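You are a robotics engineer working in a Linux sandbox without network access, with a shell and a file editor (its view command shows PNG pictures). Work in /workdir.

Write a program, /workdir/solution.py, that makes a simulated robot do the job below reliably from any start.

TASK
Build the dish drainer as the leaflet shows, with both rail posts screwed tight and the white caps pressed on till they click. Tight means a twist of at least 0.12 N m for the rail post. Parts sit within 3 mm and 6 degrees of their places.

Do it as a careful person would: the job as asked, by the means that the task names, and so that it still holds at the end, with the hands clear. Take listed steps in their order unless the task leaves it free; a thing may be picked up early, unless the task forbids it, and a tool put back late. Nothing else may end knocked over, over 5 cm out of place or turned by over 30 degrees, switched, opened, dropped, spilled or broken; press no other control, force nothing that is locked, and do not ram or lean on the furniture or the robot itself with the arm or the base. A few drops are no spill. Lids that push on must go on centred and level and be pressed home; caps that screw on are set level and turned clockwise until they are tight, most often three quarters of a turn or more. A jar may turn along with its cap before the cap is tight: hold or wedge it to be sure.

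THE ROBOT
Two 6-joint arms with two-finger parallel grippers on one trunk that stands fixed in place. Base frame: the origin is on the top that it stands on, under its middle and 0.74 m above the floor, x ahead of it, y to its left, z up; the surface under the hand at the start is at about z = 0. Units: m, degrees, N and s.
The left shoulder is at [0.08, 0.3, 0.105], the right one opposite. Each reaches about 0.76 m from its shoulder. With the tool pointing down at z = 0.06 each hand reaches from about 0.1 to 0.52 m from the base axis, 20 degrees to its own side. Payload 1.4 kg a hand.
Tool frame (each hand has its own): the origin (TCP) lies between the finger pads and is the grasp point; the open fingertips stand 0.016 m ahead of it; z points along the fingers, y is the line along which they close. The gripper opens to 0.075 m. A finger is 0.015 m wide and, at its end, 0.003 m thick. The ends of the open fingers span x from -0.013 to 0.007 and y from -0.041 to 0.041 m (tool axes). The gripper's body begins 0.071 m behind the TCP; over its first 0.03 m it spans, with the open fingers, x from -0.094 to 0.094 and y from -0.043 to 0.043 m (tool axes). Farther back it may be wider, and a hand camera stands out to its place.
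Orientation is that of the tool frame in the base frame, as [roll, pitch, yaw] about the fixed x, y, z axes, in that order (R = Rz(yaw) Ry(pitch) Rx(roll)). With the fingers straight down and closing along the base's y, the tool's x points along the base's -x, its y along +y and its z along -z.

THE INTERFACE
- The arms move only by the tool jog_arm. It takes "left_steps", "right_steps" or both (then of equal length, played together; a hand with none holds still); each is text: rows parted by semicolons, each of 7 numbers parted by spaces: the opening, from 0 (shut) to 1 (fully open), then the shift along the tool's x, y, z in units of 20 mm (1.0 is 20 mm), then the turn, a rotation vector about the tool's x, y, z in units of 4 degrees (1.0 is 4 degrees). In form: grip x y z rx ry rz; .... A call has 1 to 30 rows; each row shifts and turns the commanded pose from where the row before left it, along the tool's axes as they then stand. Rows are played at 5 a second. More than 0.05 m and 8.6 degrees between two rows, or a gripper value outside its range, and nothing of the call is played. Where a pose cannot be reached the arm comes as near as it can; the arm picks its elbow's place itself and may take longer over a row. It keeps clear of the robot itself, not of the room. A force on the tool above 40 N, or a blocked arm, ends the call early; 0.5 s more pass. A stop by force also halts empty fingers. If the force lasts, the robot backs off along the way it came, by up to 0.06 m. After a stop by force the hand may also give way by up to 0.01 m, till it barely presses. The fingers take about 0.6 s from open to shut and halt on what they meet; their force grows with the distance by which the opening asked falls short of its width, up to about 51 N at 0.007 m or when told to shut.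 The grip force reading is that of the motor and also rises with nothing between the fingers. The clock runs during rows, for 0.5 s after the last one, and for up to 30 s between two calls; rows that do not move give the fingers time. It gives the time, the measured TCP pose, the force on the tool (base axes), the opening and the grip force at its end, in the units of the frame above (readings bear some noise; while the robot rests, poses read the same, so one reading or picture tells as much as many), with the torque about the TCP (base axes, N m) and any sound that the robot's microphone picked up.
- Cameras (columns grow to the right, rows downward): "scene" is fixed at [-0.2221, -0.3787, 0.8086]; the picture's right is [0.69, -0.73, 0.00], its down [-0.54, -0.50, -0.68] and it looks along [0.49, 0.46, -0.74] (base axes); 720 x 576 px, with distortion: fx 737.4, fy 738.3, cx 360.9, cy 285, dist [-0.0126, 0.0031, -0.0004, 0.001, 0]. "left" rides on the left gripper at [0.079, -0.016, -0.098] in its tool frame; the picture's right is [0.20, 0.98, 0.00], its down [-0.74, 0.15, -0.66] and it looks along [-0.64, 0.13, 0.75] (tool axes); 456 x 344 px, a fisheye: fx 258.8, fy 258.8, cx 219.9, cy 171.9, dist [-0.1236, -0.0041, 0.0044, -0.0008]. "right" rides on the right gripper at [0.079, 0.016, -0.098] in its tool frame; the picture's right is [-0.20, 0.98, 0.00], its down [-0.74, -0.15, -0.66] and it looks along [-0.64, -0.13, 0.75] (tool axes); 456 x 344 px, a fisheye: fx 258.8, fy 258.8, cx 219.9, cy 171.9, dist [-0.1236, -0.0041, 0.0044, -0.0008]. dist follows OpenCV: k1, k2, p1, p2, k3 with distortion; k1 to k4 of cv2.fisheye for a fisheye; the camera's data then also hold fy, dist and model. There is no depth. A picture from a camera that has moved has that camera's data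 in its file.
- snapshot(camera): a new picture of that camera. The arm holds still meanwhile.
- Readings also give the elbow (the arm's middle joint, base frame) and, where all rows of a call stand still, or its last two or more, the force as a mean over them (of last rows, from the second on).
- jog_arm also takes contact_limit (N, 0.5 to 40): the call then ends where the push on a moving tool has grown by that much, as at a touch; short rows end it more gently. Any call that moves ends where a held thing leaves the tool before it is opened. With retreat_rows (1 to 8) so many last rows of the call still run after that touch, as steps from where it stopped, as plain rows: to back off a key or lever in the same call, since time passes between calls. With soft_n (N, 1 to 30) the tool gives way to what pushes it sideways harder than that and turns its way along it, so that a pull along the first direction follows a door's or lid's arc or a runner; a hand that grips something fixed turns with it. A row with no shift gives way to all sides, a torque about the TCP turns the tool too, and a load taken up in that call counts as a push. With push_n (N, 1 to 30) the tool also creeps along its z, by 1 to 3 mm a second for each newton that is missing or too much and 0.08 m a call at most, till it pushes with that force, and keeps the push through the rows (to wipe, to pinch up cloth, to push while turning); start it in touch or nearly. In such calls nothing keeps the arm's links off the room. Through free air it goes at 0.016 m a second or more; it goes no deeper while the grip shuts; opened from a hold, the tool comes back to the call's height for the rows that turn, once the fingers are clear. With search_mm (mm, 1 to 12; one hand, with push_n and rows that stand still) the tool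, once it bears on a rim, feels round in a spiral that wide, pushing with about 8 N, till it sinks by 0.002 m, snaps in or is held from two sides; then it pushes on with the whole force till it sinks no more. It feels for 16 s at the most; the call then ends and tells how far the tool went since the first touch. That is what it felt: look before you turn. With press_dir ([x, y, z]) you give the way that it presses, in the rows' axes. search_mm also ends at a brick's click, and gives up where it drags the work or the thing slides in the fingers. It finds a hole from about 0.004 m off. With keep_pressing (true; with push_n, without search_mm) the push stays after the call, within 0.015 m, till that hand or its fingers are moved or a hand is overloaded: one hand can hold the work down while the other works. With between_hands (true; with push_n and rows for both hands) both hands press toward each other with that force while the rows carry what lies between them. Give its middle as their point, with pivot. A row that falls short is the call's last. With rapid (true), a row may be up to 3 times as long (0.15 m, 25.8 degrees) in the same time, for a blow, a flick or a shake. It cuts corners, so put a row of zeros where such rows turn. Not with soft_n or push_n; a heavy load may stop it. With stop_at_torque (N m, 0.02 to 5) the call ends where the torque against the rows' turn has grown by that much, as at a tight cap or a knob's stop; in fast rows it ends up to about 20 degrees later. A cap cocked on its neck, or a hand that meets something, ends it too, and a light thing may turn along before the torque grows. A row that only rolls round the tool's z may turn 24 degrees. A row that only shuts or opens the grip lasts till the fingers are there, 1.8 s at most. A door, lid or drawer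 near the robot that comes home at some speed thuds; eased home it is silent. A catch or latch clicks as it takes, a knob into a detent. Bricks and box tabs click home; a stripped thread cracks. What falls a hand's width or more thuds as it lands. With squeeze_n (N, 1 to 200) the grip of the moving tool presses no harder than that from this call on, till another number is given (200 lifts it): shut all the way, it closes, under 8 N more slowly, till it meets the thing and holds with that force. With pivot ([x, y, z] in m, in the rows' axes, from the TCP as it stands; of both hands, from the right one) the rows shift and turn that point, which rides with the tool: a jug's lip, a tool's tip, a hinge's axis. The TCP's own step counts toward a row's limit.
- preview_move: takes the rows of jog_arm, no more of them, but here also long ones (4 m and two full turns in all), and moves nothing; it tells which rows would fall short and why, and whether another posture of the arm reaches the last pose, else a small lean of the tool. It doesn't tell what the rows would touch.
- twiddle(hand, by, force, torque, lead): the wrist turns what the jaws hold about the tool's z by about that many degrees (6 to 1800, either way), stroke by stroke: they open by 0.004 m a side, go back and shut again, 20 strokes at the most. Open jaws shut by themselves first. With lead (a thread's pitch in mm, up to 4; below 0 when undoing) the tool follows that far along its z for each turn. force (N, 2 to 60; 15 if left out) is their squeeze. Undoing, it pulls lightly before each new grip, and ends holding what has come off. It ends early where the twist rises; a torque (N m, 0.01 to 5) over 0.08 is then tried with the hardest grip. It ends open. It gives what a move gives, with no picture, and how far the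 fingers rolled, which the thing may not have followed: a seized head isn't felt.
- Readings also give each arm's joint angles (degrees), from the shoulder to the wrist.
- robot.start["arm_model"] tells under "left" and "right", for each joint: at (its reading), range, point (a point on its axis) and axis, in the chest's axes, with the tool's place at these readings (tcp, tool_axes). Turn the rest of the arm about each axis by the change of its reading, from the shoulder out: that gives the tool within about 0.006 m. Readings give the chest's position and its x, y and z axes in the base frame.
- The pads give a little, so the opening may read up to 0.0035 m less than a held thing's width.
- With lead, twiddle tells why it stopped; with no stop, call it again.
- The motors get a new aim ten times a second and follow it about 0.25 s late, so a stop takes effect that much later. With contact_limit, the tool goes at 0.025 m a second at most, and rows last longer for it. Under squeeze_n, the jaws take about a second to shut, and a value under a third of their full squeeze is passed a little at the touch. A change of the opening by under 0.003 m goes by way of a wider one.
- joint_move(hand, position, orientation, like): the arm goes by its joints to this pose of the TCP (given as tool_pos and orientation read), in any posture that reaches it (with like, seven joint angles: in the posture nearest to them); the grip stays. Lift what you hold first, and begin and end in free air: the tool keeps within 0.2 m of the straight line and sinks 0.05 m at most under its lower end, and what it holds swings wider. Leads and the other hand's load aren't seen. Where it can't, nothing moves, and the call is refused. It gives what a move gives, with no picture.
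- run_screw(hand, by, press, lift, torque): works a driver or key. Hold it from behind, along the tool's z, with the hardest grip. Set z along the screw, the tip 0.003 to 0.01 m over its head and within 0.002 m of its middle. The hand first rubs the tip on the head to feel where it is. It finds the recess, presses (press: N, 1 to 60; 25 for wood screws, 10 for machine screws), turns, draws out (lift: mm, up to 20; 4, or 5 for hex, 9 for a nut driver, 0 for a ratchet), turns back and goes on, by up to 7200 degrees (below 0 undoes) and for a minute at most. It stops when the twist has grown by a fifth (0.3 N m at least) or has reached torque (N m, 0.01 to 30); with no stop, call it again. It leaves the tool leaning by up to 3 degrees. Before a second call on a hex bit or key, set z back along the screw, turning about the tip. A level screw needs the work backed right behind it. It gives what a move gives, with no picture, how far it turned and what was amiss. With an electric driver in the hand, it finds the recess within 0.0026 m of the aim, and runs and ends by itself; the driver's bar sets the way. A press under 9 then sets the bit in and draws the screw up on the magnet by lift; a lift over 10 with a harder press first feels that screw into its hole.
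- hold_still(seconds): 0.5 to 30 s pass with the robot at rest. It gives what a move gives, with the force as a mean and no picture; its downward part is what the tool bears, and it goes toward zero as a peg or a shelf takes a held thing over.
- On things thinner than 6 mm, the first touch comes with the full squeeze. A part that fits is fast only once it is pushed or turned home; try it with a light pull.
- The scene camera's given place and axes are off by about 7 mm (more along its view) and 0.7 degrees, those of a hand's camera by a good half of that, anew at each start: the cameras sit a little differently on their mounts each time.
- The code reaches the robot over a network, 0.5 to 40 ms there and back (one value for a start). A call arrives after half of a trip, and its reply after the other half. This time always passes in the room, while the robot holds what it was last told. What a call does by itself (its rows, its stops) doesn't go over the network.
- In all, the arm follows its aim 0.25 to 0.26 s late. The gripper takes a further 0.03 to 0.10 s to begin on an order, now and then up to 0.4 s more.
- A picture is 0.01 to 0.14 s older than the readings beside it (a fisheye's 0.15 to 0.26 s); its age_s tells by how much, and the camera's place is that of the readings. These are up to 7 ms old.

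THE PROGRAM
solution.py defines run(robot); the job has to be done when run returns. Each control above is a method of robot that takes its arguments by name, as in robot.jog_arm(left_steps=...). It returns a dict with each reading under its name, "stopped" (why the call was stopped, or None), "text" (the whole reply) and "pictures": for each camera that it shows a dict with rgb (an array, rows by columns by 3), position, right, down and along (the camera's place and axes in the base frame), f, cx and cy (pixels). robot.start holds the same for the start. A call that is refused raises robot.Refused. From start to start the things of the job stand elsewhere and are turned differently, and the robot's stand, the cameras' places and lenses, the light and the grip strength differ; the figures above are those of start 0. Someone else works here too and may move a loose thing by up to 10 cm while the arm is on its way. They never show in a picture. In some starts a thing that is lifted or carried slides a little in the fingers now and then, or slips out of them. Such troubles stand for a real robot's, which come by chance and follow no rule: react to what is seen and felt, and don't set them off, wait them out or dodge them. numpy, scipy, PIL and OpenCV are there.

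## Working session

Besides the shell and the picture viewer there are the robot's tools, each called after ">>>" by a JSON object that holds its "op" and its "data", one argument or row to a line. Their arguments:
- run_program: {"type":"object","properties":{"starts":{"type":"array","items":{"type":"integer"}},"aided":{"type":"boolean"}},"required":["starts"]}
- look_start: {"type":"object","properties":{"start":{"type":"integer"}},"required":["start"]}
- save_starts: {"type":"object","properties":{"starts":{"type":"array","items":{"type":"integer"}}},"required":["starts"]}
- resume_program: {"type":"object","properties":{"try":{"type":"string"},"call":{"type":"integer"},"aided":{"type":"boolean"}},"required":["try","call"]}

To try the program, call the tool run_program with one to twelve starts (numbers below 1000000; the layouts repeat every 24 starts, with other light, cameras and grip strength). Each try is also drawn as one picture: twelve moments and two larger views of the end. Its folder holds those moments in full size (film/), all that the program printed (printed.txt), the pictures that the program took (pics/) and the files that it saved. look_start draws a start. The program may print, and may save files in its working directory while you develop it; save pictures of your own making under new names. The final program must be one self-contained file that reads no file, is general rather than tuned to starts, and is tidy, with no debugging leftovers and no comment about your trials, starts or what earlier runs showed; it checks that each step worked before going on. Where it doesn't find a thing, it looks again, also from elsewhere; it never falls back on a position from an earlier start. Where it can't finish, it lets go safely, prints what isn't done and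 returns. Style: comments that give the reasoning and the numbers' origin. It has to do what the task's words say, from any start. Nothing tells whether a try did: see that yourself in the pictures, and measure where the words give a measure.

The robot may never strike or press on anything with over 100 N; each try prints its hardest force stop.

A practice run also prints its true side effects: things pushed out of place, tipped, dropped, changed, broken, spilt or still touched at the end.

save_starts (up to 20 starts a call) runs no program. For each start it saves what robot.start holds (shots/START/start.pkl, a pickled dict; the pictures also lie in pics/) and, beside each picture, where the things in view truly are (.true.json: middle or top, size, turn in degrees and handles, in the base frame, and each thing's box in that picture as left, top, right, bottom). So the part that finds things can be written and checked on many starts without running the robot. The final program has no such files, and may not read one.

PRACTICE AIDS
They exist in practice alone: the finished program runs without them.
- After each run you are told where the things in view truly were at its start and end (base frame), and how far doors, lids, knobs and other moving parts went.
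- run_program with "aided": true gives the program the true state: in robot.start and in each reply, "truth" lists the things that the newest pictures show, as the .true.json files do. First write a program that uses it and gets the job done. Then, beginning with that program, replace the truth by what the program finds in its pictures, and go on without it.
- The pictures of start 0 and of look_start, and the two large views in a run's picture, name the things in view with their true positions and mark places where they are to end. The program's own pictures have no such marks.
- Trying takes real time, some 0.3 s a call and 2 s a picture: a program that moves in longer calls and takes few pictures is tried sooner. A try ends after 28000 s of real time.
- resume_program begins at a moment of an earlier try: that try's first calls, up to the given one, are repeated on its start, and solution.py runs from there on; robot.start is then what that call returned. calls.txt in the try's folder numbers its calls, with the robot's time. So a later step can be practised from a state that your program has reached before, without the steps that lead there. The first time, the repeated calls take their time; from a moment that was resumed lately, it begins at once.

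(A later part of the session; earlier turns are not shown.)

```bash
cd /workdir && cp -r src /tmp/src_031 && wc -l src/* && (ls -d runs/031_* | OMP_NUM_THREADS=1 xargs -P2 -n1 python3 dev/rep.py > /tmp/rep031.log 2>&1 &) ; cat dev/d2.py; cat dev/sb.sh dev/t.sh
```

```text
Run 026 (starts 0,1,2,4,5,6,7,10,17,22): 7/10 complete (17: rail, 1 and 5: a cap). /tmp/src_026
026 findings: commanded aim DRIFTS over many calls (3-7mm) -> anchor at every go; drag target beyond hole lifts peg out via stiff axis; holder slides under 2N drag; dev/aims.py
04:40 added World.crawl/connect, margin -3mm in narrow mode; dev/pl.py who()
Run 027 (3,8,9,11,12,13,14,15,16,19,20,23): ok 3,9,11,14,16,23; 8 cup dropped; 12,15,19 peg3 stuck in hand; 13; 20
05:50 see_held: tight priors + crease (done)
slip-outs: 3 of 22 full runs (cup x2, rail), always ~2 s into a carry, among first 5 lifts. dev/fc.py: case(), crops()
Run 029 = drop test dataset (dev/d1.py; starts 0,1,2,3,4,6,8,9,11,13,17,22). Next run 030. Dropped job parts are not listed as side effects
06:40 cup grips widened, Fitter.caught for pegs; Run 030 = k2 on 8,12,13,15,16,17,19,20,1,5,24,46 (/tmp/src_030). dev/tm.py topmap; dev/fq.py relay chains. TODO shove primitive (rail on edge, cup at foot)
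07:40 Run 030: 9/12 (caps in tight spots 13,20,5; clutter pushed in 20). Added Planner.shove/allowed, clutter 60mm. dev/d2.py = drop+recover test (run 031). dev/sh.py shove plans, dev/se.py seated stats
    96 src/10_geom.py
   151 src/20_view.py
   314 src/30_arm.py
   154 src/40_base.py
   197 src/50_parts.py
   225 src/60_world.py
   240 src/70_find.py
   258 src/75_survey.py
   278 src/80_plan.py
   313 src/85_fit.py
   104 src/90_job.py
  2330 total


# drop and recover: short job, with parts let go in mid-carry
_jog, _approach = Arm.jog, Fitter.approach
def jog(arm, rows, **o):
    if G.get('drop') and arm.held:
        if len(rows) > G['drop']:
            k = G.pop('drop'); wide = '%.3f ' % min((arm.held.kind.width + .012) / .075, 1)
            _jog(arm, rows[:k] + [wide + r.split(' ', 1)[1] for r in rows[k:k + 2]] + [wide + '0 0 0 0 0 0'] * 2 + ['0 0 0 0 0 0 0'] * 4)
            trace('DROPPED', arm.held.kind.name, arm.held.middle * 1000)
            arm.aim, arm.strain = arm.q.copy(), np.zeros(6); arm.anchor(); raise Setback('dropped')
        G['drop'] = max(G['drop'] - len(rows), 2)
    _jog(arm, rows, **o)
def approach(s, arm, site, way):
    if arm.held.kind in G['todo']: G['todo'].remove(arm.held.kind); G['drop'] = int(G['rng'].integers(9, 18))
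    try: return _approach(s, arm, site, way)
    finally: G.pop('drop', None)
Arm.jog, Fitter.approach = jog, approach
def main(robot):
    job = G['j'] = Job(robot); job.persist(job.survey.first_look); G['rng'] = np.random.default_rng(int(abs(job.survey.base.pose[1, 3]) * 1e5))
    goals, G['todo'] = sites(job.survey.base), []
    for count in (0, 1, 2, 3, 4, 14, 17):
        goal = goals[count]; G['todo'] = [goal.kind] * bool(count); checkpoint(job)
        if count in (2, 17): job.persist(job.survey.review)
        if not job.persist(job.advance, goal):
            trace('GAVE UP', goal.kind.name); job.persist(job.withdraw)
            if count in (1, 14): break
    job.persist(job.withdraw); trace('END missing', max(a.reply['clock'] for a in job.world.arms))
TRIES = 10
#!/bin/sh
# setbacks per run
for d in /workdir/runs/$1; do echo "== $(basename $d)"; awk '{ if (match($0,/^\[[0-9]+\]/)) n=substr($0,2,RLENGTH-2)+0; if ($0 ~ /^Setback|slipped|GAVE UP|No .* is to be|Error|END miss/) { sub(/^\[[0-9]+\] /,""); sub(/^Setback: (the )?/,""); $0=substr($0,1,70); if ($0==p) printf ",%d", n; else printf "\n %s %d", $0, n; p=$0 } } END {print ""}' $d/out.txt | grep -v '^$' | head -${2:-14}; done
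#!/bin/sh
# t.sh RUN A B [exclude regex]
awk -v a=$2 -v b=$3 '{ if (match($0,/^\[[0-9]+\]/)) n=substr($0,2,RLENGTH-2)+0; if (n>=a && n<=b) print }' /workdir/runs/$1/out.txt | grep -vE "SETBACK|${4:-XXXX}" | tr -s ' ' | cut -c1-150 | awk '!s[$0]++'
```

```bash
cd /workdir && cat src/90_job* src/85_fit*
```

```text
# ---------------------------------------------------------------- the job

TRIES = 16      # for each step; a regrasp, or a part that is found elsewhere, also takes one


class Job:
    def __init__(self, robot):
        self.robot, self.world = robot, World(robot)
        for arm in self.world.arms:
            arm.find_mount(robot.start["pictures"][arm.side])
        self.eyes = Eyes(self.world, robot.start["pictures"])
        self.survey, self.planner = Survey(self.world, self.eyes), Planner(self.world)
        self.fitter = Fitter(self.world, self.eyes, self.survey, self.planner)

    def persist(self, step, *arguments):
        """Repeats a step till it tells that it is done; after a setback, it goes on from how things are then."""
        self.planner.shunned, self.survey.vouched, self.survey.missed = [], [], []
        for _ in range(TRIES):
            try:
                self.regroup()
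                if step(*arguments):
                    return True
            except (Setback, self.robot.Refused, np.linalg.LinAlgError) as setback:
                trace('SETBACK')
                print(f"Setback: {setback}.")
                self.planner.shun(*self.world.latest)
        return False

    def regroup(self):
        """Frees the hands of what they are not meant to hold, and looks for what has slipped out or is in doubt."""
        for arm in self.world.arms:
            part = arm.held
            if part and not arm.grips(part.kind):
                print(f"The {part.kind.name} has slipped out of the {arm.side} hand.")
                arm.held = None
                self.survey.lose(part)
            if not arm.held and not arm.opening:
                arm.grip(arm.width + PLAY)
        self.survey.resolve()

    def advance(self, goal):
        """Carries a part to the goal, or nearer to it; tells whether it is fitted."""
        world, fitter = self.world, self.fitter
        parts = [part for part in world.of(goal.kind) if not part.fitted]
        if not parts:
            self.survey.locate(Thing(goal.kind, goal.pose))
            return False
        # What is in a hand, or on the base but not fitted, comes first; else the parts near the robot do.
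        parts.sort(key=lambda part: norm(part.middle[:2] - OPEN_SPOT))
        parts = ([part for part in parts if part.parent in world.arms]
                 or [part for part in parts if part.parent is goal.parent or world.distances(part.skin, [goal.parent], FAR).min() < 2 * MM]
                 or parts)
        part, arm = parts[0], None
        if not (goal.kind is POST and part.parent is goal.parent and goal.has(part)):
            carry = self.planner.plan(parts, goal)
            if not carry:
                fitter.put_down(part.parent) if part.parent in world.arms else fitter.shove(part.parent or part)
                return False
            part, arm = carry.part, carry.arm
            trace(goal.kind.name, arm.side, 'pitch', np.arctan2(carry.hold[0, 2], -carry.hold[2, 2]) / DEG, 'cost', self.planner.cost, part.middle * 1000, 'to', carry.site.middle * 1000, 't', arm.reply['clock'])
            if not arm.held and not fitter.take(carry):
                return False
            fitter.place(arm, carry.site)
            if carry.site is not goal:
                return False
        if goal.kind is POST:
            fitter.screw(part)
        else:
            fitter.confirm(arm, part)
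        part.fitted = True
        for arm in world.arms:
            arm.clicked = False
        return True

    def withdraw(self):
        """Puts down what is still in a hand, and takes the hands away."""
        for arm in sorted(self.world.arms, key=lambda arm: -sweep(arm.q, PARKED)):
            if arm.held:
                self.fitter.put_down(arm)
            self.world.park(arm)
        return True

    def build(self):
        """Gives the names of the parts that are not fitted."""
        if not self.survey.base and not self.persist(self.survey.first_look):
            return ["all parts"]
        goals = sites(self.survey.base)
        for count, goal in enumerate(goals):
            if skip(self, goal): continue  # trace
            checkpoint(self)  # trace
            if count and (goal.kind is not goals[count - 1].kind or goal.kind in (POST, CAP)):
                self.persist(self.survey.review)
            if not self.persist(self.advance, goal):
                return [goal.kind.name for goal in goals[count:]]
        return []


def run(robot):
    job = Job(robot)
    missing = job.build()
    job.persist(job.withdraw)
    print(f"Not fitted: {', '.join(missing)}." if missing else "The dish drainer is built.")


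# ---------------------------------------------------------------- fitting parts

# A leaning end catches in its hole from 0 to 10 mm short of it, and up to 2 mm beside it.
# Where it lands, try by try (mm along and across the drag):
LANDINGS = [(-5, 0), (-8, 0), (-6, 1.5), (-6, -1.5), (-2, 0), (-11, 0)]
PAD_TORQUE = 0.125          # N m; half of what turns a part between the pads
PEG_SWAY = 7.0              # mm; how far the top of a glass peg gives way in its loose hole
PUSHES = (6.0, 15.0, 22.0)  # N; most parts sink under the first, and a cap clicks at about 12 N
MAX_BEND = 10 * DEG         # the farthest that a push may take a joint's aim from the joint
SCREW_SQUEEZE = 42.0        # N; the pads slip round a post at about 0.3 N m then, which is tight and spares the thread
TIGHT = 0.14                # N m beyond the wrist's own friction; the task asks for 0.12
SEATED = 2.2 * MM           # the task allows 3 mm, and the pictures tell a height to within 1 mm


def squared(local):
    """The nearest pose, in tool axes, at which a part lies centred and flat between the pads."""
    across = local[:3, :3] @ unit(local[1, :3] * [1, 1, 0])
    local = pose(PAD) @ nudge(np.r_[0, 0, 0, np.cross(across, EY)]) @ pose(-PAD) @ local
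    return shift(y=-local[1, 3]) @ local


class Fitter:
    """The hand work: taking a part, easing it into its place, and making it fast."""

    def __init__(self, world, eyes, survey, planner):
        self.world, self.eyes, self.survey, self.planner = world, eyes, survey, planner

    def take(self, carry):
        """Grips a part; tells False, before touching it, if it has to be planned for anew."""
        part, arm, kind = carry.part, carry.arm, carry.part.kind
        planned = carry.place @ carry.hold
        grasp = inverse(part.pose) @ planned
        self.world.go(arm, arm.joints_for(shift(z=clear_above(part, planned)) @ planned), carry.opening)
        if not self.survey.sight(part, [self.eyes.look(arm)]) > STILL_THERE:
            self.survey.doubt(part)
        tool = part.pose @ grasp
        if norm((tool - planned)[:3, 3]) > 9 * MM:
            return False
        spare = apply(tool, FINGERTIPS)[:, 2].min() - part.skin[:, 2].min()
        # A low part leaves no room for an error in height, so the fingertips go on till they touch what it lies on.
        rises = np.r_[np.arange(clear_above(part, tool), 14 * MM, -7 * MM), np.array([11, 8, 6, 5]) * MM]
        arm.settle(arm.joints_for(shift(z=rises + max(-spare, 0)) @ tool), PAD)
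        arm.move(arm.joints_for(shift(z=np.linspace(4 * MM + max(-spare, 0), -(spare + 2 * MM) * (spare < 8 * MM), 4)) @ tool))
        trace('  at', apply(inverse(arm.pose), tool[:3, 3]) * 1000, 'tips', (apply(arm.pose, FINGERTIPS)[:, 2].min() - part.skin[:, 2].min()) * 1000, arm.force)
        arm.grip(0.0, squeeze_n=200)
        trace('  gripped', arm.width * 1000, arm.reply[arm.side + '_gripper_force'])
        if not arm.grips(kind):
            self.survey.doubted.append(part)
            self.survey.missed.append(part.middle)
            raise Setback(f"the {kind.name} is not between the fingers")
        # The jaws centre the part and square it to their pads.
        local = inverse(arm.pose) @ tool
        local = pose(local[:3, 3] * [1, 0, 1]) @ spin(1, turn_of(local)[1]) @ inverse(carry.hold)
        part.put(arm.pose @ local, arm)
        arm.held = part
        return True

    def shove(self, part):
        """Pushes a part that cannot be gripped as it lies, and has it looked for afterward."""
        (arm, (hover, _, start, _, end)), before = self.planner.shove(part), part.middle
        self.world.go(arm, arm.joints_for(hover), SHOVE_OPENING)
        self.survey.sight(part, [self.eyes.look(arm)])
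        amends = np.clip((part.middle - before) * [1, 1, 0], -4 * MM, 4 * MM)
        arm.settle(arm.joints_for(pose(amends + np.linspace(hover - start, 0, 9)[:, :3, 3]) @ start), PAD)
        self.survey.lose(part)
        arm.move(arm.joints_for(pose(amends + np.outer(np.r_[np.linspace(0, 1, 20), 0.95, 0.9], (end - start)[:3, 3])) @ start))

    def see_held(self, arm, view):
        """Finds how far the part has slid or turned between the pads; the farther, the clearer the picture must be.

        The camera sits to one side of the jaws, so the knowledge that they centre the part also tells its distance.
        """
        part, kind, tool = arm.held, arm.held.kind, arm.pose
        expected, trials = tool @ squared(part.local), []
        along = expected[:3, 2 if kind.round else 0]
        frame = pose(apply(tool, PAD), np.c_[along, np.cross(tool[:3, 1], along), tool[:3, 1]])

        def moved(x):
            return frame @ nudge(x) @ inverse(frame)

        # Shifts along the part, sideways on the pads and toward one pad, then turns about these.
        spread = np.array([1.3 * MM, 1.2 * MM, 0.2 * MM, 0.1 * DEG, 0.2 * DEG, 1.2 * DEG])
        if kind is CAP:
            spread[[0, 1, 2, 5]] = MM, 2 * MM, 0.12 * MM, 0.3 * DEG    # it was gripped with the fingertips on the table, and has no lever
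        slides = grid(np.linspace(-1, 1, 41) * min(kind.half.max() / 2, 25 * MM), np.arange(-8, 9, 2) * MM, [0])
        for turn in [0] if kind is CAP else np.arange(-36, 37, 1.5) * DEG:
            shifts = apply(spin(2, turn), slides)
            rarity = np.log1p((slides / spread[:3]) ** 2).sum(1) + np.log1p((turn / spread[5]) ** 2)
            outline = kind.outline(moved([0, 0, 0, 0, 0, turn]) @ expected, view.eye)
            scores = contrast(view, outline, shifts @ frame[:3, :3].T, None) - (1.5 if kind is CAP else 0.8) * rarity
            trials.append((scores.max(), np.r_[shifts[scores.argmax()], 0, 0, turn]))
        start = max(trials, key=lambda trial: trial[0])[1]
        outline = placed(inverse(moved(start)), kind.outline(moved(start) @ expected, view.eye))
        x, _, hits = fit_edges(view, lambda x: placed(moved(x), outline), np.hypot(spread, start), None, (2, 1.5), start)
        trace('  held', hits.sum() / (len(hits) + 3), (apply(moved(x) @ expected, part.kind.low * EZ) - apply(expected, part.kind.low * EZ)) @ frame[:3, :3] * 1000, x[3:] / DEG)
        part.put(moved(x) @ expected if hits.sum() > 0.4 * len(hits) + 2 else expected, arm)

    def approach(self, arm, site, way):
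        """Brings the held part over its place, and looks at both. way(place, side) gives the part's pose there."""
        part = arm.held
        (cost,), (place,), (side,) = self.planner.stances(arm, part, site, inverse(part.local)[None])
        if np.isinf(cost):
            raise Setback(f"the {part.kind.name} cannot be placed as it is held")
        turn = inverse(site.pose) @ place
        self.world.go(arm, arm.joints_for(way(place, side) @ inverse(part.local)))
        view = self.eyes.look(arm)
        if site.parent and self.survey.sight(site.parent, [view]) < STILL_THERE:
            self.survey.doubt(site.parent)
        # The dark holes behind the part's end look much like that end, so their rims are blanked out.
        for hole in sites(site.parent) if site.parent else []:
            if hole.kind not in (CAP, RAIL):
                rim = circle(hole.kind.solids[-1].half[0] + 0.4 * MM, 24, hole.kind.low + hole.depth)
                cv2.polylines(view.open, [np.round(view.project(apply(hole.pose, rim))).astype(np.int32)], True, 0, 2)
        self.see_held(arm, view)
        return site.pose @ turn, side

    def set_down(self, arm, site):
        """Lowers the held part onto the table till it rests there."""
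        place = self.approach(arm, site, lambda place, _: shift(z=HOVER) @ place)[0]
        rises = np.array([11, 8, 5, 2, 0, -2, -3]) * MM
        arm.move(arm.joints_for(shift(z=rises) @ place @ inverse(arm.held.local)))

    def offer(self, arm, site, landing):
        """Starts the held part in its place; tells whether it went in.

        Holes have no lead-in and the arm is good to a millimetre or two only. So the part lands leaning, short of
        its place, is dragged till its low edge catches, and is stood up there with a little wiggle.
        """
        part, kind = arm.held, arm.held.kind

        def axes(place, side):
            """Along the drag, across it, and up."""
            toward = drag_of(kind, place @ leaning(kind, side))
            return np.array([toward, np.cross(EZ, toward), EZ])

        def poses(place, side, rows):
            """Rows give the lower end's way along the drag and height over the rim in mm, and the share of the lean."""
            return np.array([pose([way, landing[1], height + site.depth / MM] @ axes(place, side) * MM)
                             @ place @ leaning(kind, side * share) for way, height, share in rows])

        stance = self.approach(arm, site, lambda *stance: poses(*stance, [(landing[0], HOVER / MM, 1)])[0])
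        self.eyes.calibration.loosen(1.5 * MM)
        frame, end = axes(*stance), apply(part.local, kind.low * EZ)

        def path(rows):
            return arm.joints_for(poses(*stance, rows) @ inverse(part.local))

        def move(rows, forces=np.zeros(3), still=0):
            """Gives where the lower end has got to, in mm."""
            arm.move(path(rows), forces=forces @ frame, point=end, still=still)
            gap = frame @ (apply(arm.pose, end) - apply(site.pose, (kind.low + site.depth) * EZ)) / MM
            trace('    end', gap, frame[:2] @ part.pose[:3, 2] / DEG, frame @ arm.force)
            return gap

        give, sway = frame @ arm.give(end) @ frame.T, PEG_SWAY * (kind is CAP)
        trace('  offer side', stance[1], landing, 'give', give[2] * 1000, np.diag(give)[:2] * 1000, 'lever', norm(end - PAD) * 1000, 'K', np.linalg.inv(give)[2] / 1000)
        arm.settle(path([(landing[0], z, 1) for z in (11, 8, 6, 5)]), end)
        landed = move([(landing[0], z, 1) for z in (3, 1, -0.5, -2)])
        ways = np.linspace(min(landed[0], -2), 3 + sway, 5 + int((max(-landed[0], 0) + sway) / 2))[1:]
        # The holders are so light that they slide under a newton or so.
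        pull = np.clip(PAD_TORQUE / norm(end - PAD), 1.3, 2.0) if site.parent.kind is BASE else 0.7
        drag = pull * np.minimum(0.5 + 0.25 * np.arange(len(ways)), 1)
        # The wrist is soft, and the line from it to the end is stiff. That turns a push along the drag, or an aim
        # beyond where the end has caught, into a rise; the downward force has to outweigh both.
        lift = np.linalg.inv(give)[2, 0] * np.maximum(ways + 2 - sway, 0) * MM
        down = np.clip(np.maximum((drag * give[2, 0] + 3.5 * MM) / give[2, 2], 1.1 * pull + lift), 1.1 * pull, 6)
        steer = np.clip((landing[1] - landed[1]) / max(-landed[0], 3), -0.4, 0.4)
        across = steer * drag + 0.3 * (-1) ** np.arange(len(ways))
        dragged = move([(way, landed[2] - 1, 1) for way in ways], np.c_[drag, across, -down], 1)
        if dragged[0] > 9 + 1.5 * sway and dragged[2] > landed[2] - 2:
            return False
        depth, lean = landed[2] - np.arange(3, 10), np.maximum(np.linspace(0.8, -0.4, 7), 0)
        wiggle = np.c_[[0.8, 0.8, 0.8, 0.6, 0.4, 0, 0], [0.4, -0.4] * 3 + [0]] * pull
        stood = move(np.c_[(1 + sway) * (lean > 0.1), depth, lean], np.c_[wiggle, np.full(7, -max(down[-1], 2 * pull, 2.5))])
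        # Even beside its hole, the end's middle comes down by the height of its low edge.
        sunk = max(landed[2], -0.5) - stood[2] - kind.half[1] * LEANS[kind][1] / MM
        return sunk > 3.5 and (kind is CUP or norm(stood[:2]) < 14)

    def press(self, arm, site):
        """Pushes the started part home along its axis, so that the loose base is not shoved; tells whether it is in."""
        part, kind = arm.held, arm.held.kind
        point = apply(part.local, kind.low * EZ)
        start, rounds = apply(arm.pose, point), np.r_[circle(1, 3), -circle(1, 3), np.zeros((3, 3))]

        def height():
            return (part.pose - site.pose)[2, 3]

        for count, push in enumerate(PUSHES):
            # A cap takes its swaying peg back upright. The others go straight down from where their hole has led them.
            end = apply(arm.pose, point)
            home = np.r_[site.pose[:2, 3] if kind is CAP else end[:2], end[2] - max(height(), MM)]
            ends = end + np.outer([0.4, 0.7] + [1] * 7, home - end)
            # A little sideways force that goes round, and then some rocking, frees a part that has jammed askew.
            turns = Rotation.from_rotvec(np.cross(part.pose[:3, 2], EZ) + 2 * DEG * count * rounds).as_matrix()
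            push = min(push, MAX_BEND / np.abs(arm.rates(arm.q, point)[2] / STIFFNESS).max())
            forces = np.outer(np.r_[np.linspace(4, push, 4), [push] * 4, push / 2], -EZ) + rounds
            path = arm.joints_for(pose(ends, turns) @ pose(-end) @ arm.pose)
            arm.move(np.r_[path, path[-1:]], forces=np.r_[forces, [-2 * EZ]], point=point)
            trace('  pressed', push, (part.pose - site.pose)[:3, 3] * 1000, part.pose[:2, 2] / DEG, arm.force, self.clicked())
            if kind is not CAP and norm((apply(arm.pose, point) - start)[:2]) > 12 * MM + norm((start - site.pose[:3, 3])[:2]):
                return False
            if self.clicked() if kind is CAP else abs(height()) < 2.5 * MM:
                return True
            if height() < (-9 if kind is CAP else 0) * MM:
                break
        return abs(height()) < 7 * MM and kind is not CAP

    def clicked(self):
        """Whether a click has been heard since the last part was fitted."""
        return any(arm.clicked for arm in self.world.arms)

    @staticmethod
    def caught(arm):
        """Whether the held rod's lower end is in a hole. Its height does not prove that, as it may have slid in the jaws.

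        Light pushes from side to side move an end that stands beside its hole by 9 mm or more, else by half of that at most.
        """
        part, rest, reached = arm.held, np.tile(arm.q, (3, 1)), []
        for push in (1.3, -1.3, 0):
            arm.move(rest, forces=push * arm.pose[:3, 1] - 0.5 * EZ, point=part.local[:3, 3])
            reached.append(apply(part.pose, part.kind.low * EZ))
        trace('  wiggled', part.kind.name, norm(reached[0] - reached[1]) * 1000)
        return norm(reached[0] - reached[1]) < 7 * MM

    def start_thread(self, arm, site):
        """Turns the post a little under a push, after which it stands by itself; tells whether it is low enough for that."""
        post, turns = arm.held, spin(2, -np.arange(STROKE_STEP, FIRST_TURN + DEG, STROKE_STEP))
        place, stud = shift(z=THREAD) @ site.pose @ spin(2, yaw_of(inverse(site.pose) @ post.pose)), post.local[:3, 3]
        arm.move(arm.joints_for(place @ turns @ inverse(post.local)), forces=-PUSHES[0] * EZ, point=stud, still=1)
        trace('  started', (post.pose - site.pose)[:3, 3] * 1000, arm.force)
        return (post.pose - site.pose)[2, 3] < THREAD + 5 * MM

    def fasten(self, arm, site):
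        """Makes a started part safe to let go of; tells whether it is."""
        kind = arm.held.kind
        home = self.start_thread(arm, site) if kind is POST and site.final else self.press(arm, site)
        return home and (kind not in RODS or not site.final or self.caught(arm))

    def place(self, arm, site):
        """Puts the held part in a place and lets go of it. If it will not go in, it is put down to be taken anew."""
        part = arm.held
        if not site.depth:
            self.set_down(arm, site)
        elif not (site.has(part) and self.fasten(arm, site)):
            if not any(self.offer(arm, site, landing) and self.fasten(arm, site) for landing in LANDINGS):
                self.planner.shun(arm, arm.q)
                if site.final:
                    self.put_down(arm)
                raise Setback(f"the {part.kind.name} does not go into its place")
        arm.grip(part.kind.width + PLAY)
        part.put(site.pose, site.parent)
        arm.held = None

    def put_down(self, arm):
        part, hold = arm.held, inverse(arm.held.local)[None]
        self.place(arm, min(self.planner.relays(part), key=lambda site: self.planner.stances(arm, part, site, hold)[0][0]))

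    def screw(self, post):
        """Turns the started post clockwise, stroke by stroke, till it is down and two strokes running find it tight."""
        (arm, stroke), opening = self.planner.swing(post), POST.width + PLAY
        trace('  stroke', arm.side, len(stroke), np.arcsin(norm(stroke[0][:2, 2])) / DEG)
        self.world.go(arm, arm.joints_for(post.pose @ stroke[0]), opening)
        friction, tight = 0.08, 0
        # The thread takes about four turns.
        for count in range(int(2400 * DEG / ((len(stroke) - 1) * STROKE_STEP))):
            self.eyes.calibration.loosen(1.5 * MM)
            view = self.eyes.look(arm)
            if self.survey.sight_base(view) < STILL_THERE:
                self.survey.doubt(post.parent)
            if tight >= (5 if self.height(post, [view]) > SEATED else 2):
                return
            path = arm.joints_for(post.pose @ stroke)
            arm.grip(0.0, squeeze_n=SCREW_SQUEEZE)
            if not arm.grips(POST):
                self.survey.doubted.append(post)
                raise Setback("the post is not between the fingers")
            arm.move(path[1:], forces=-(2.0 if count else 5.0) * EZ, point=inverse(stroke[0])[:3, 3])
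            tight = tight + 1 if arm.twist > friction + TIGHT else 0
            trace('  turned', arm.twist, friction, arm.force, (arm.pose - post.pose @ stroke[-1])[:3, 3] * 1000, arm.reply.get('heard'))
            arm.grip(opening)
            arm.move(path[-2::-1], still=1)
            # The way back, with open jaws, shows the wrist's own friction.
            friction = (friction + max(-arm.twist, 0.06)) / 2
        raise Setback("the post does not get tight")

    def height(self, part, views):
        """How far the worst point of a part on the base is above its place; not a number if the pictures do not show it."""
        frame = pose(part.pose[:3, 3], np.c_[EZ, EX, EY])
        spread = np.array([6 * MM, 0.3 * MM, 0.3 * MM, 0.3 * DEG, DEG, DEG])
        place, support = self.eyes.fit(part, views, (7 * MM, 0.1 * MM), spread, True, frame, 6 * MM)
        trace('  seated', support, (place - part.pose)[:3, 3] * 1000, place[:2, 2] / DEG)
        return (apply(place, part.kind.skin()) - part.skin)[:, 2].max() if support > 0.55 else np.nan

    def confirm(self, arm, part):
        """Checks that a part sits in its place: a cap by its click, the others by two pictures, or by more."""
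        if part.kind is CAP:
            if not self.clicked():
                raise Setback("the cap has not clicked")
            return
        views = [self.eyes.look(arm)]
        self.world.rise(arm)
        for look in (lambda: [self.eyes.look(arm)], lambda: self.eyes.tour(part.skin[::5], 3)):
            views += look()
            self.survey.sight(part.parent, views[-3:])
            height = self.height(part, views)
            # A height that stays when the part has been pressed again is the pictures' error.
            if -2 * SEATED < height < min(SEATED + MM * self.survey.vouched.count(part), 2 * SEATED):
                return
        part.put(shift(z=np.nan_to_num(height)) @ part.pose, part.parent)
        self.survey.doubted.append(part)
        raise Setback(f"the {part.kind.name} is not seen to sit in its place")
```

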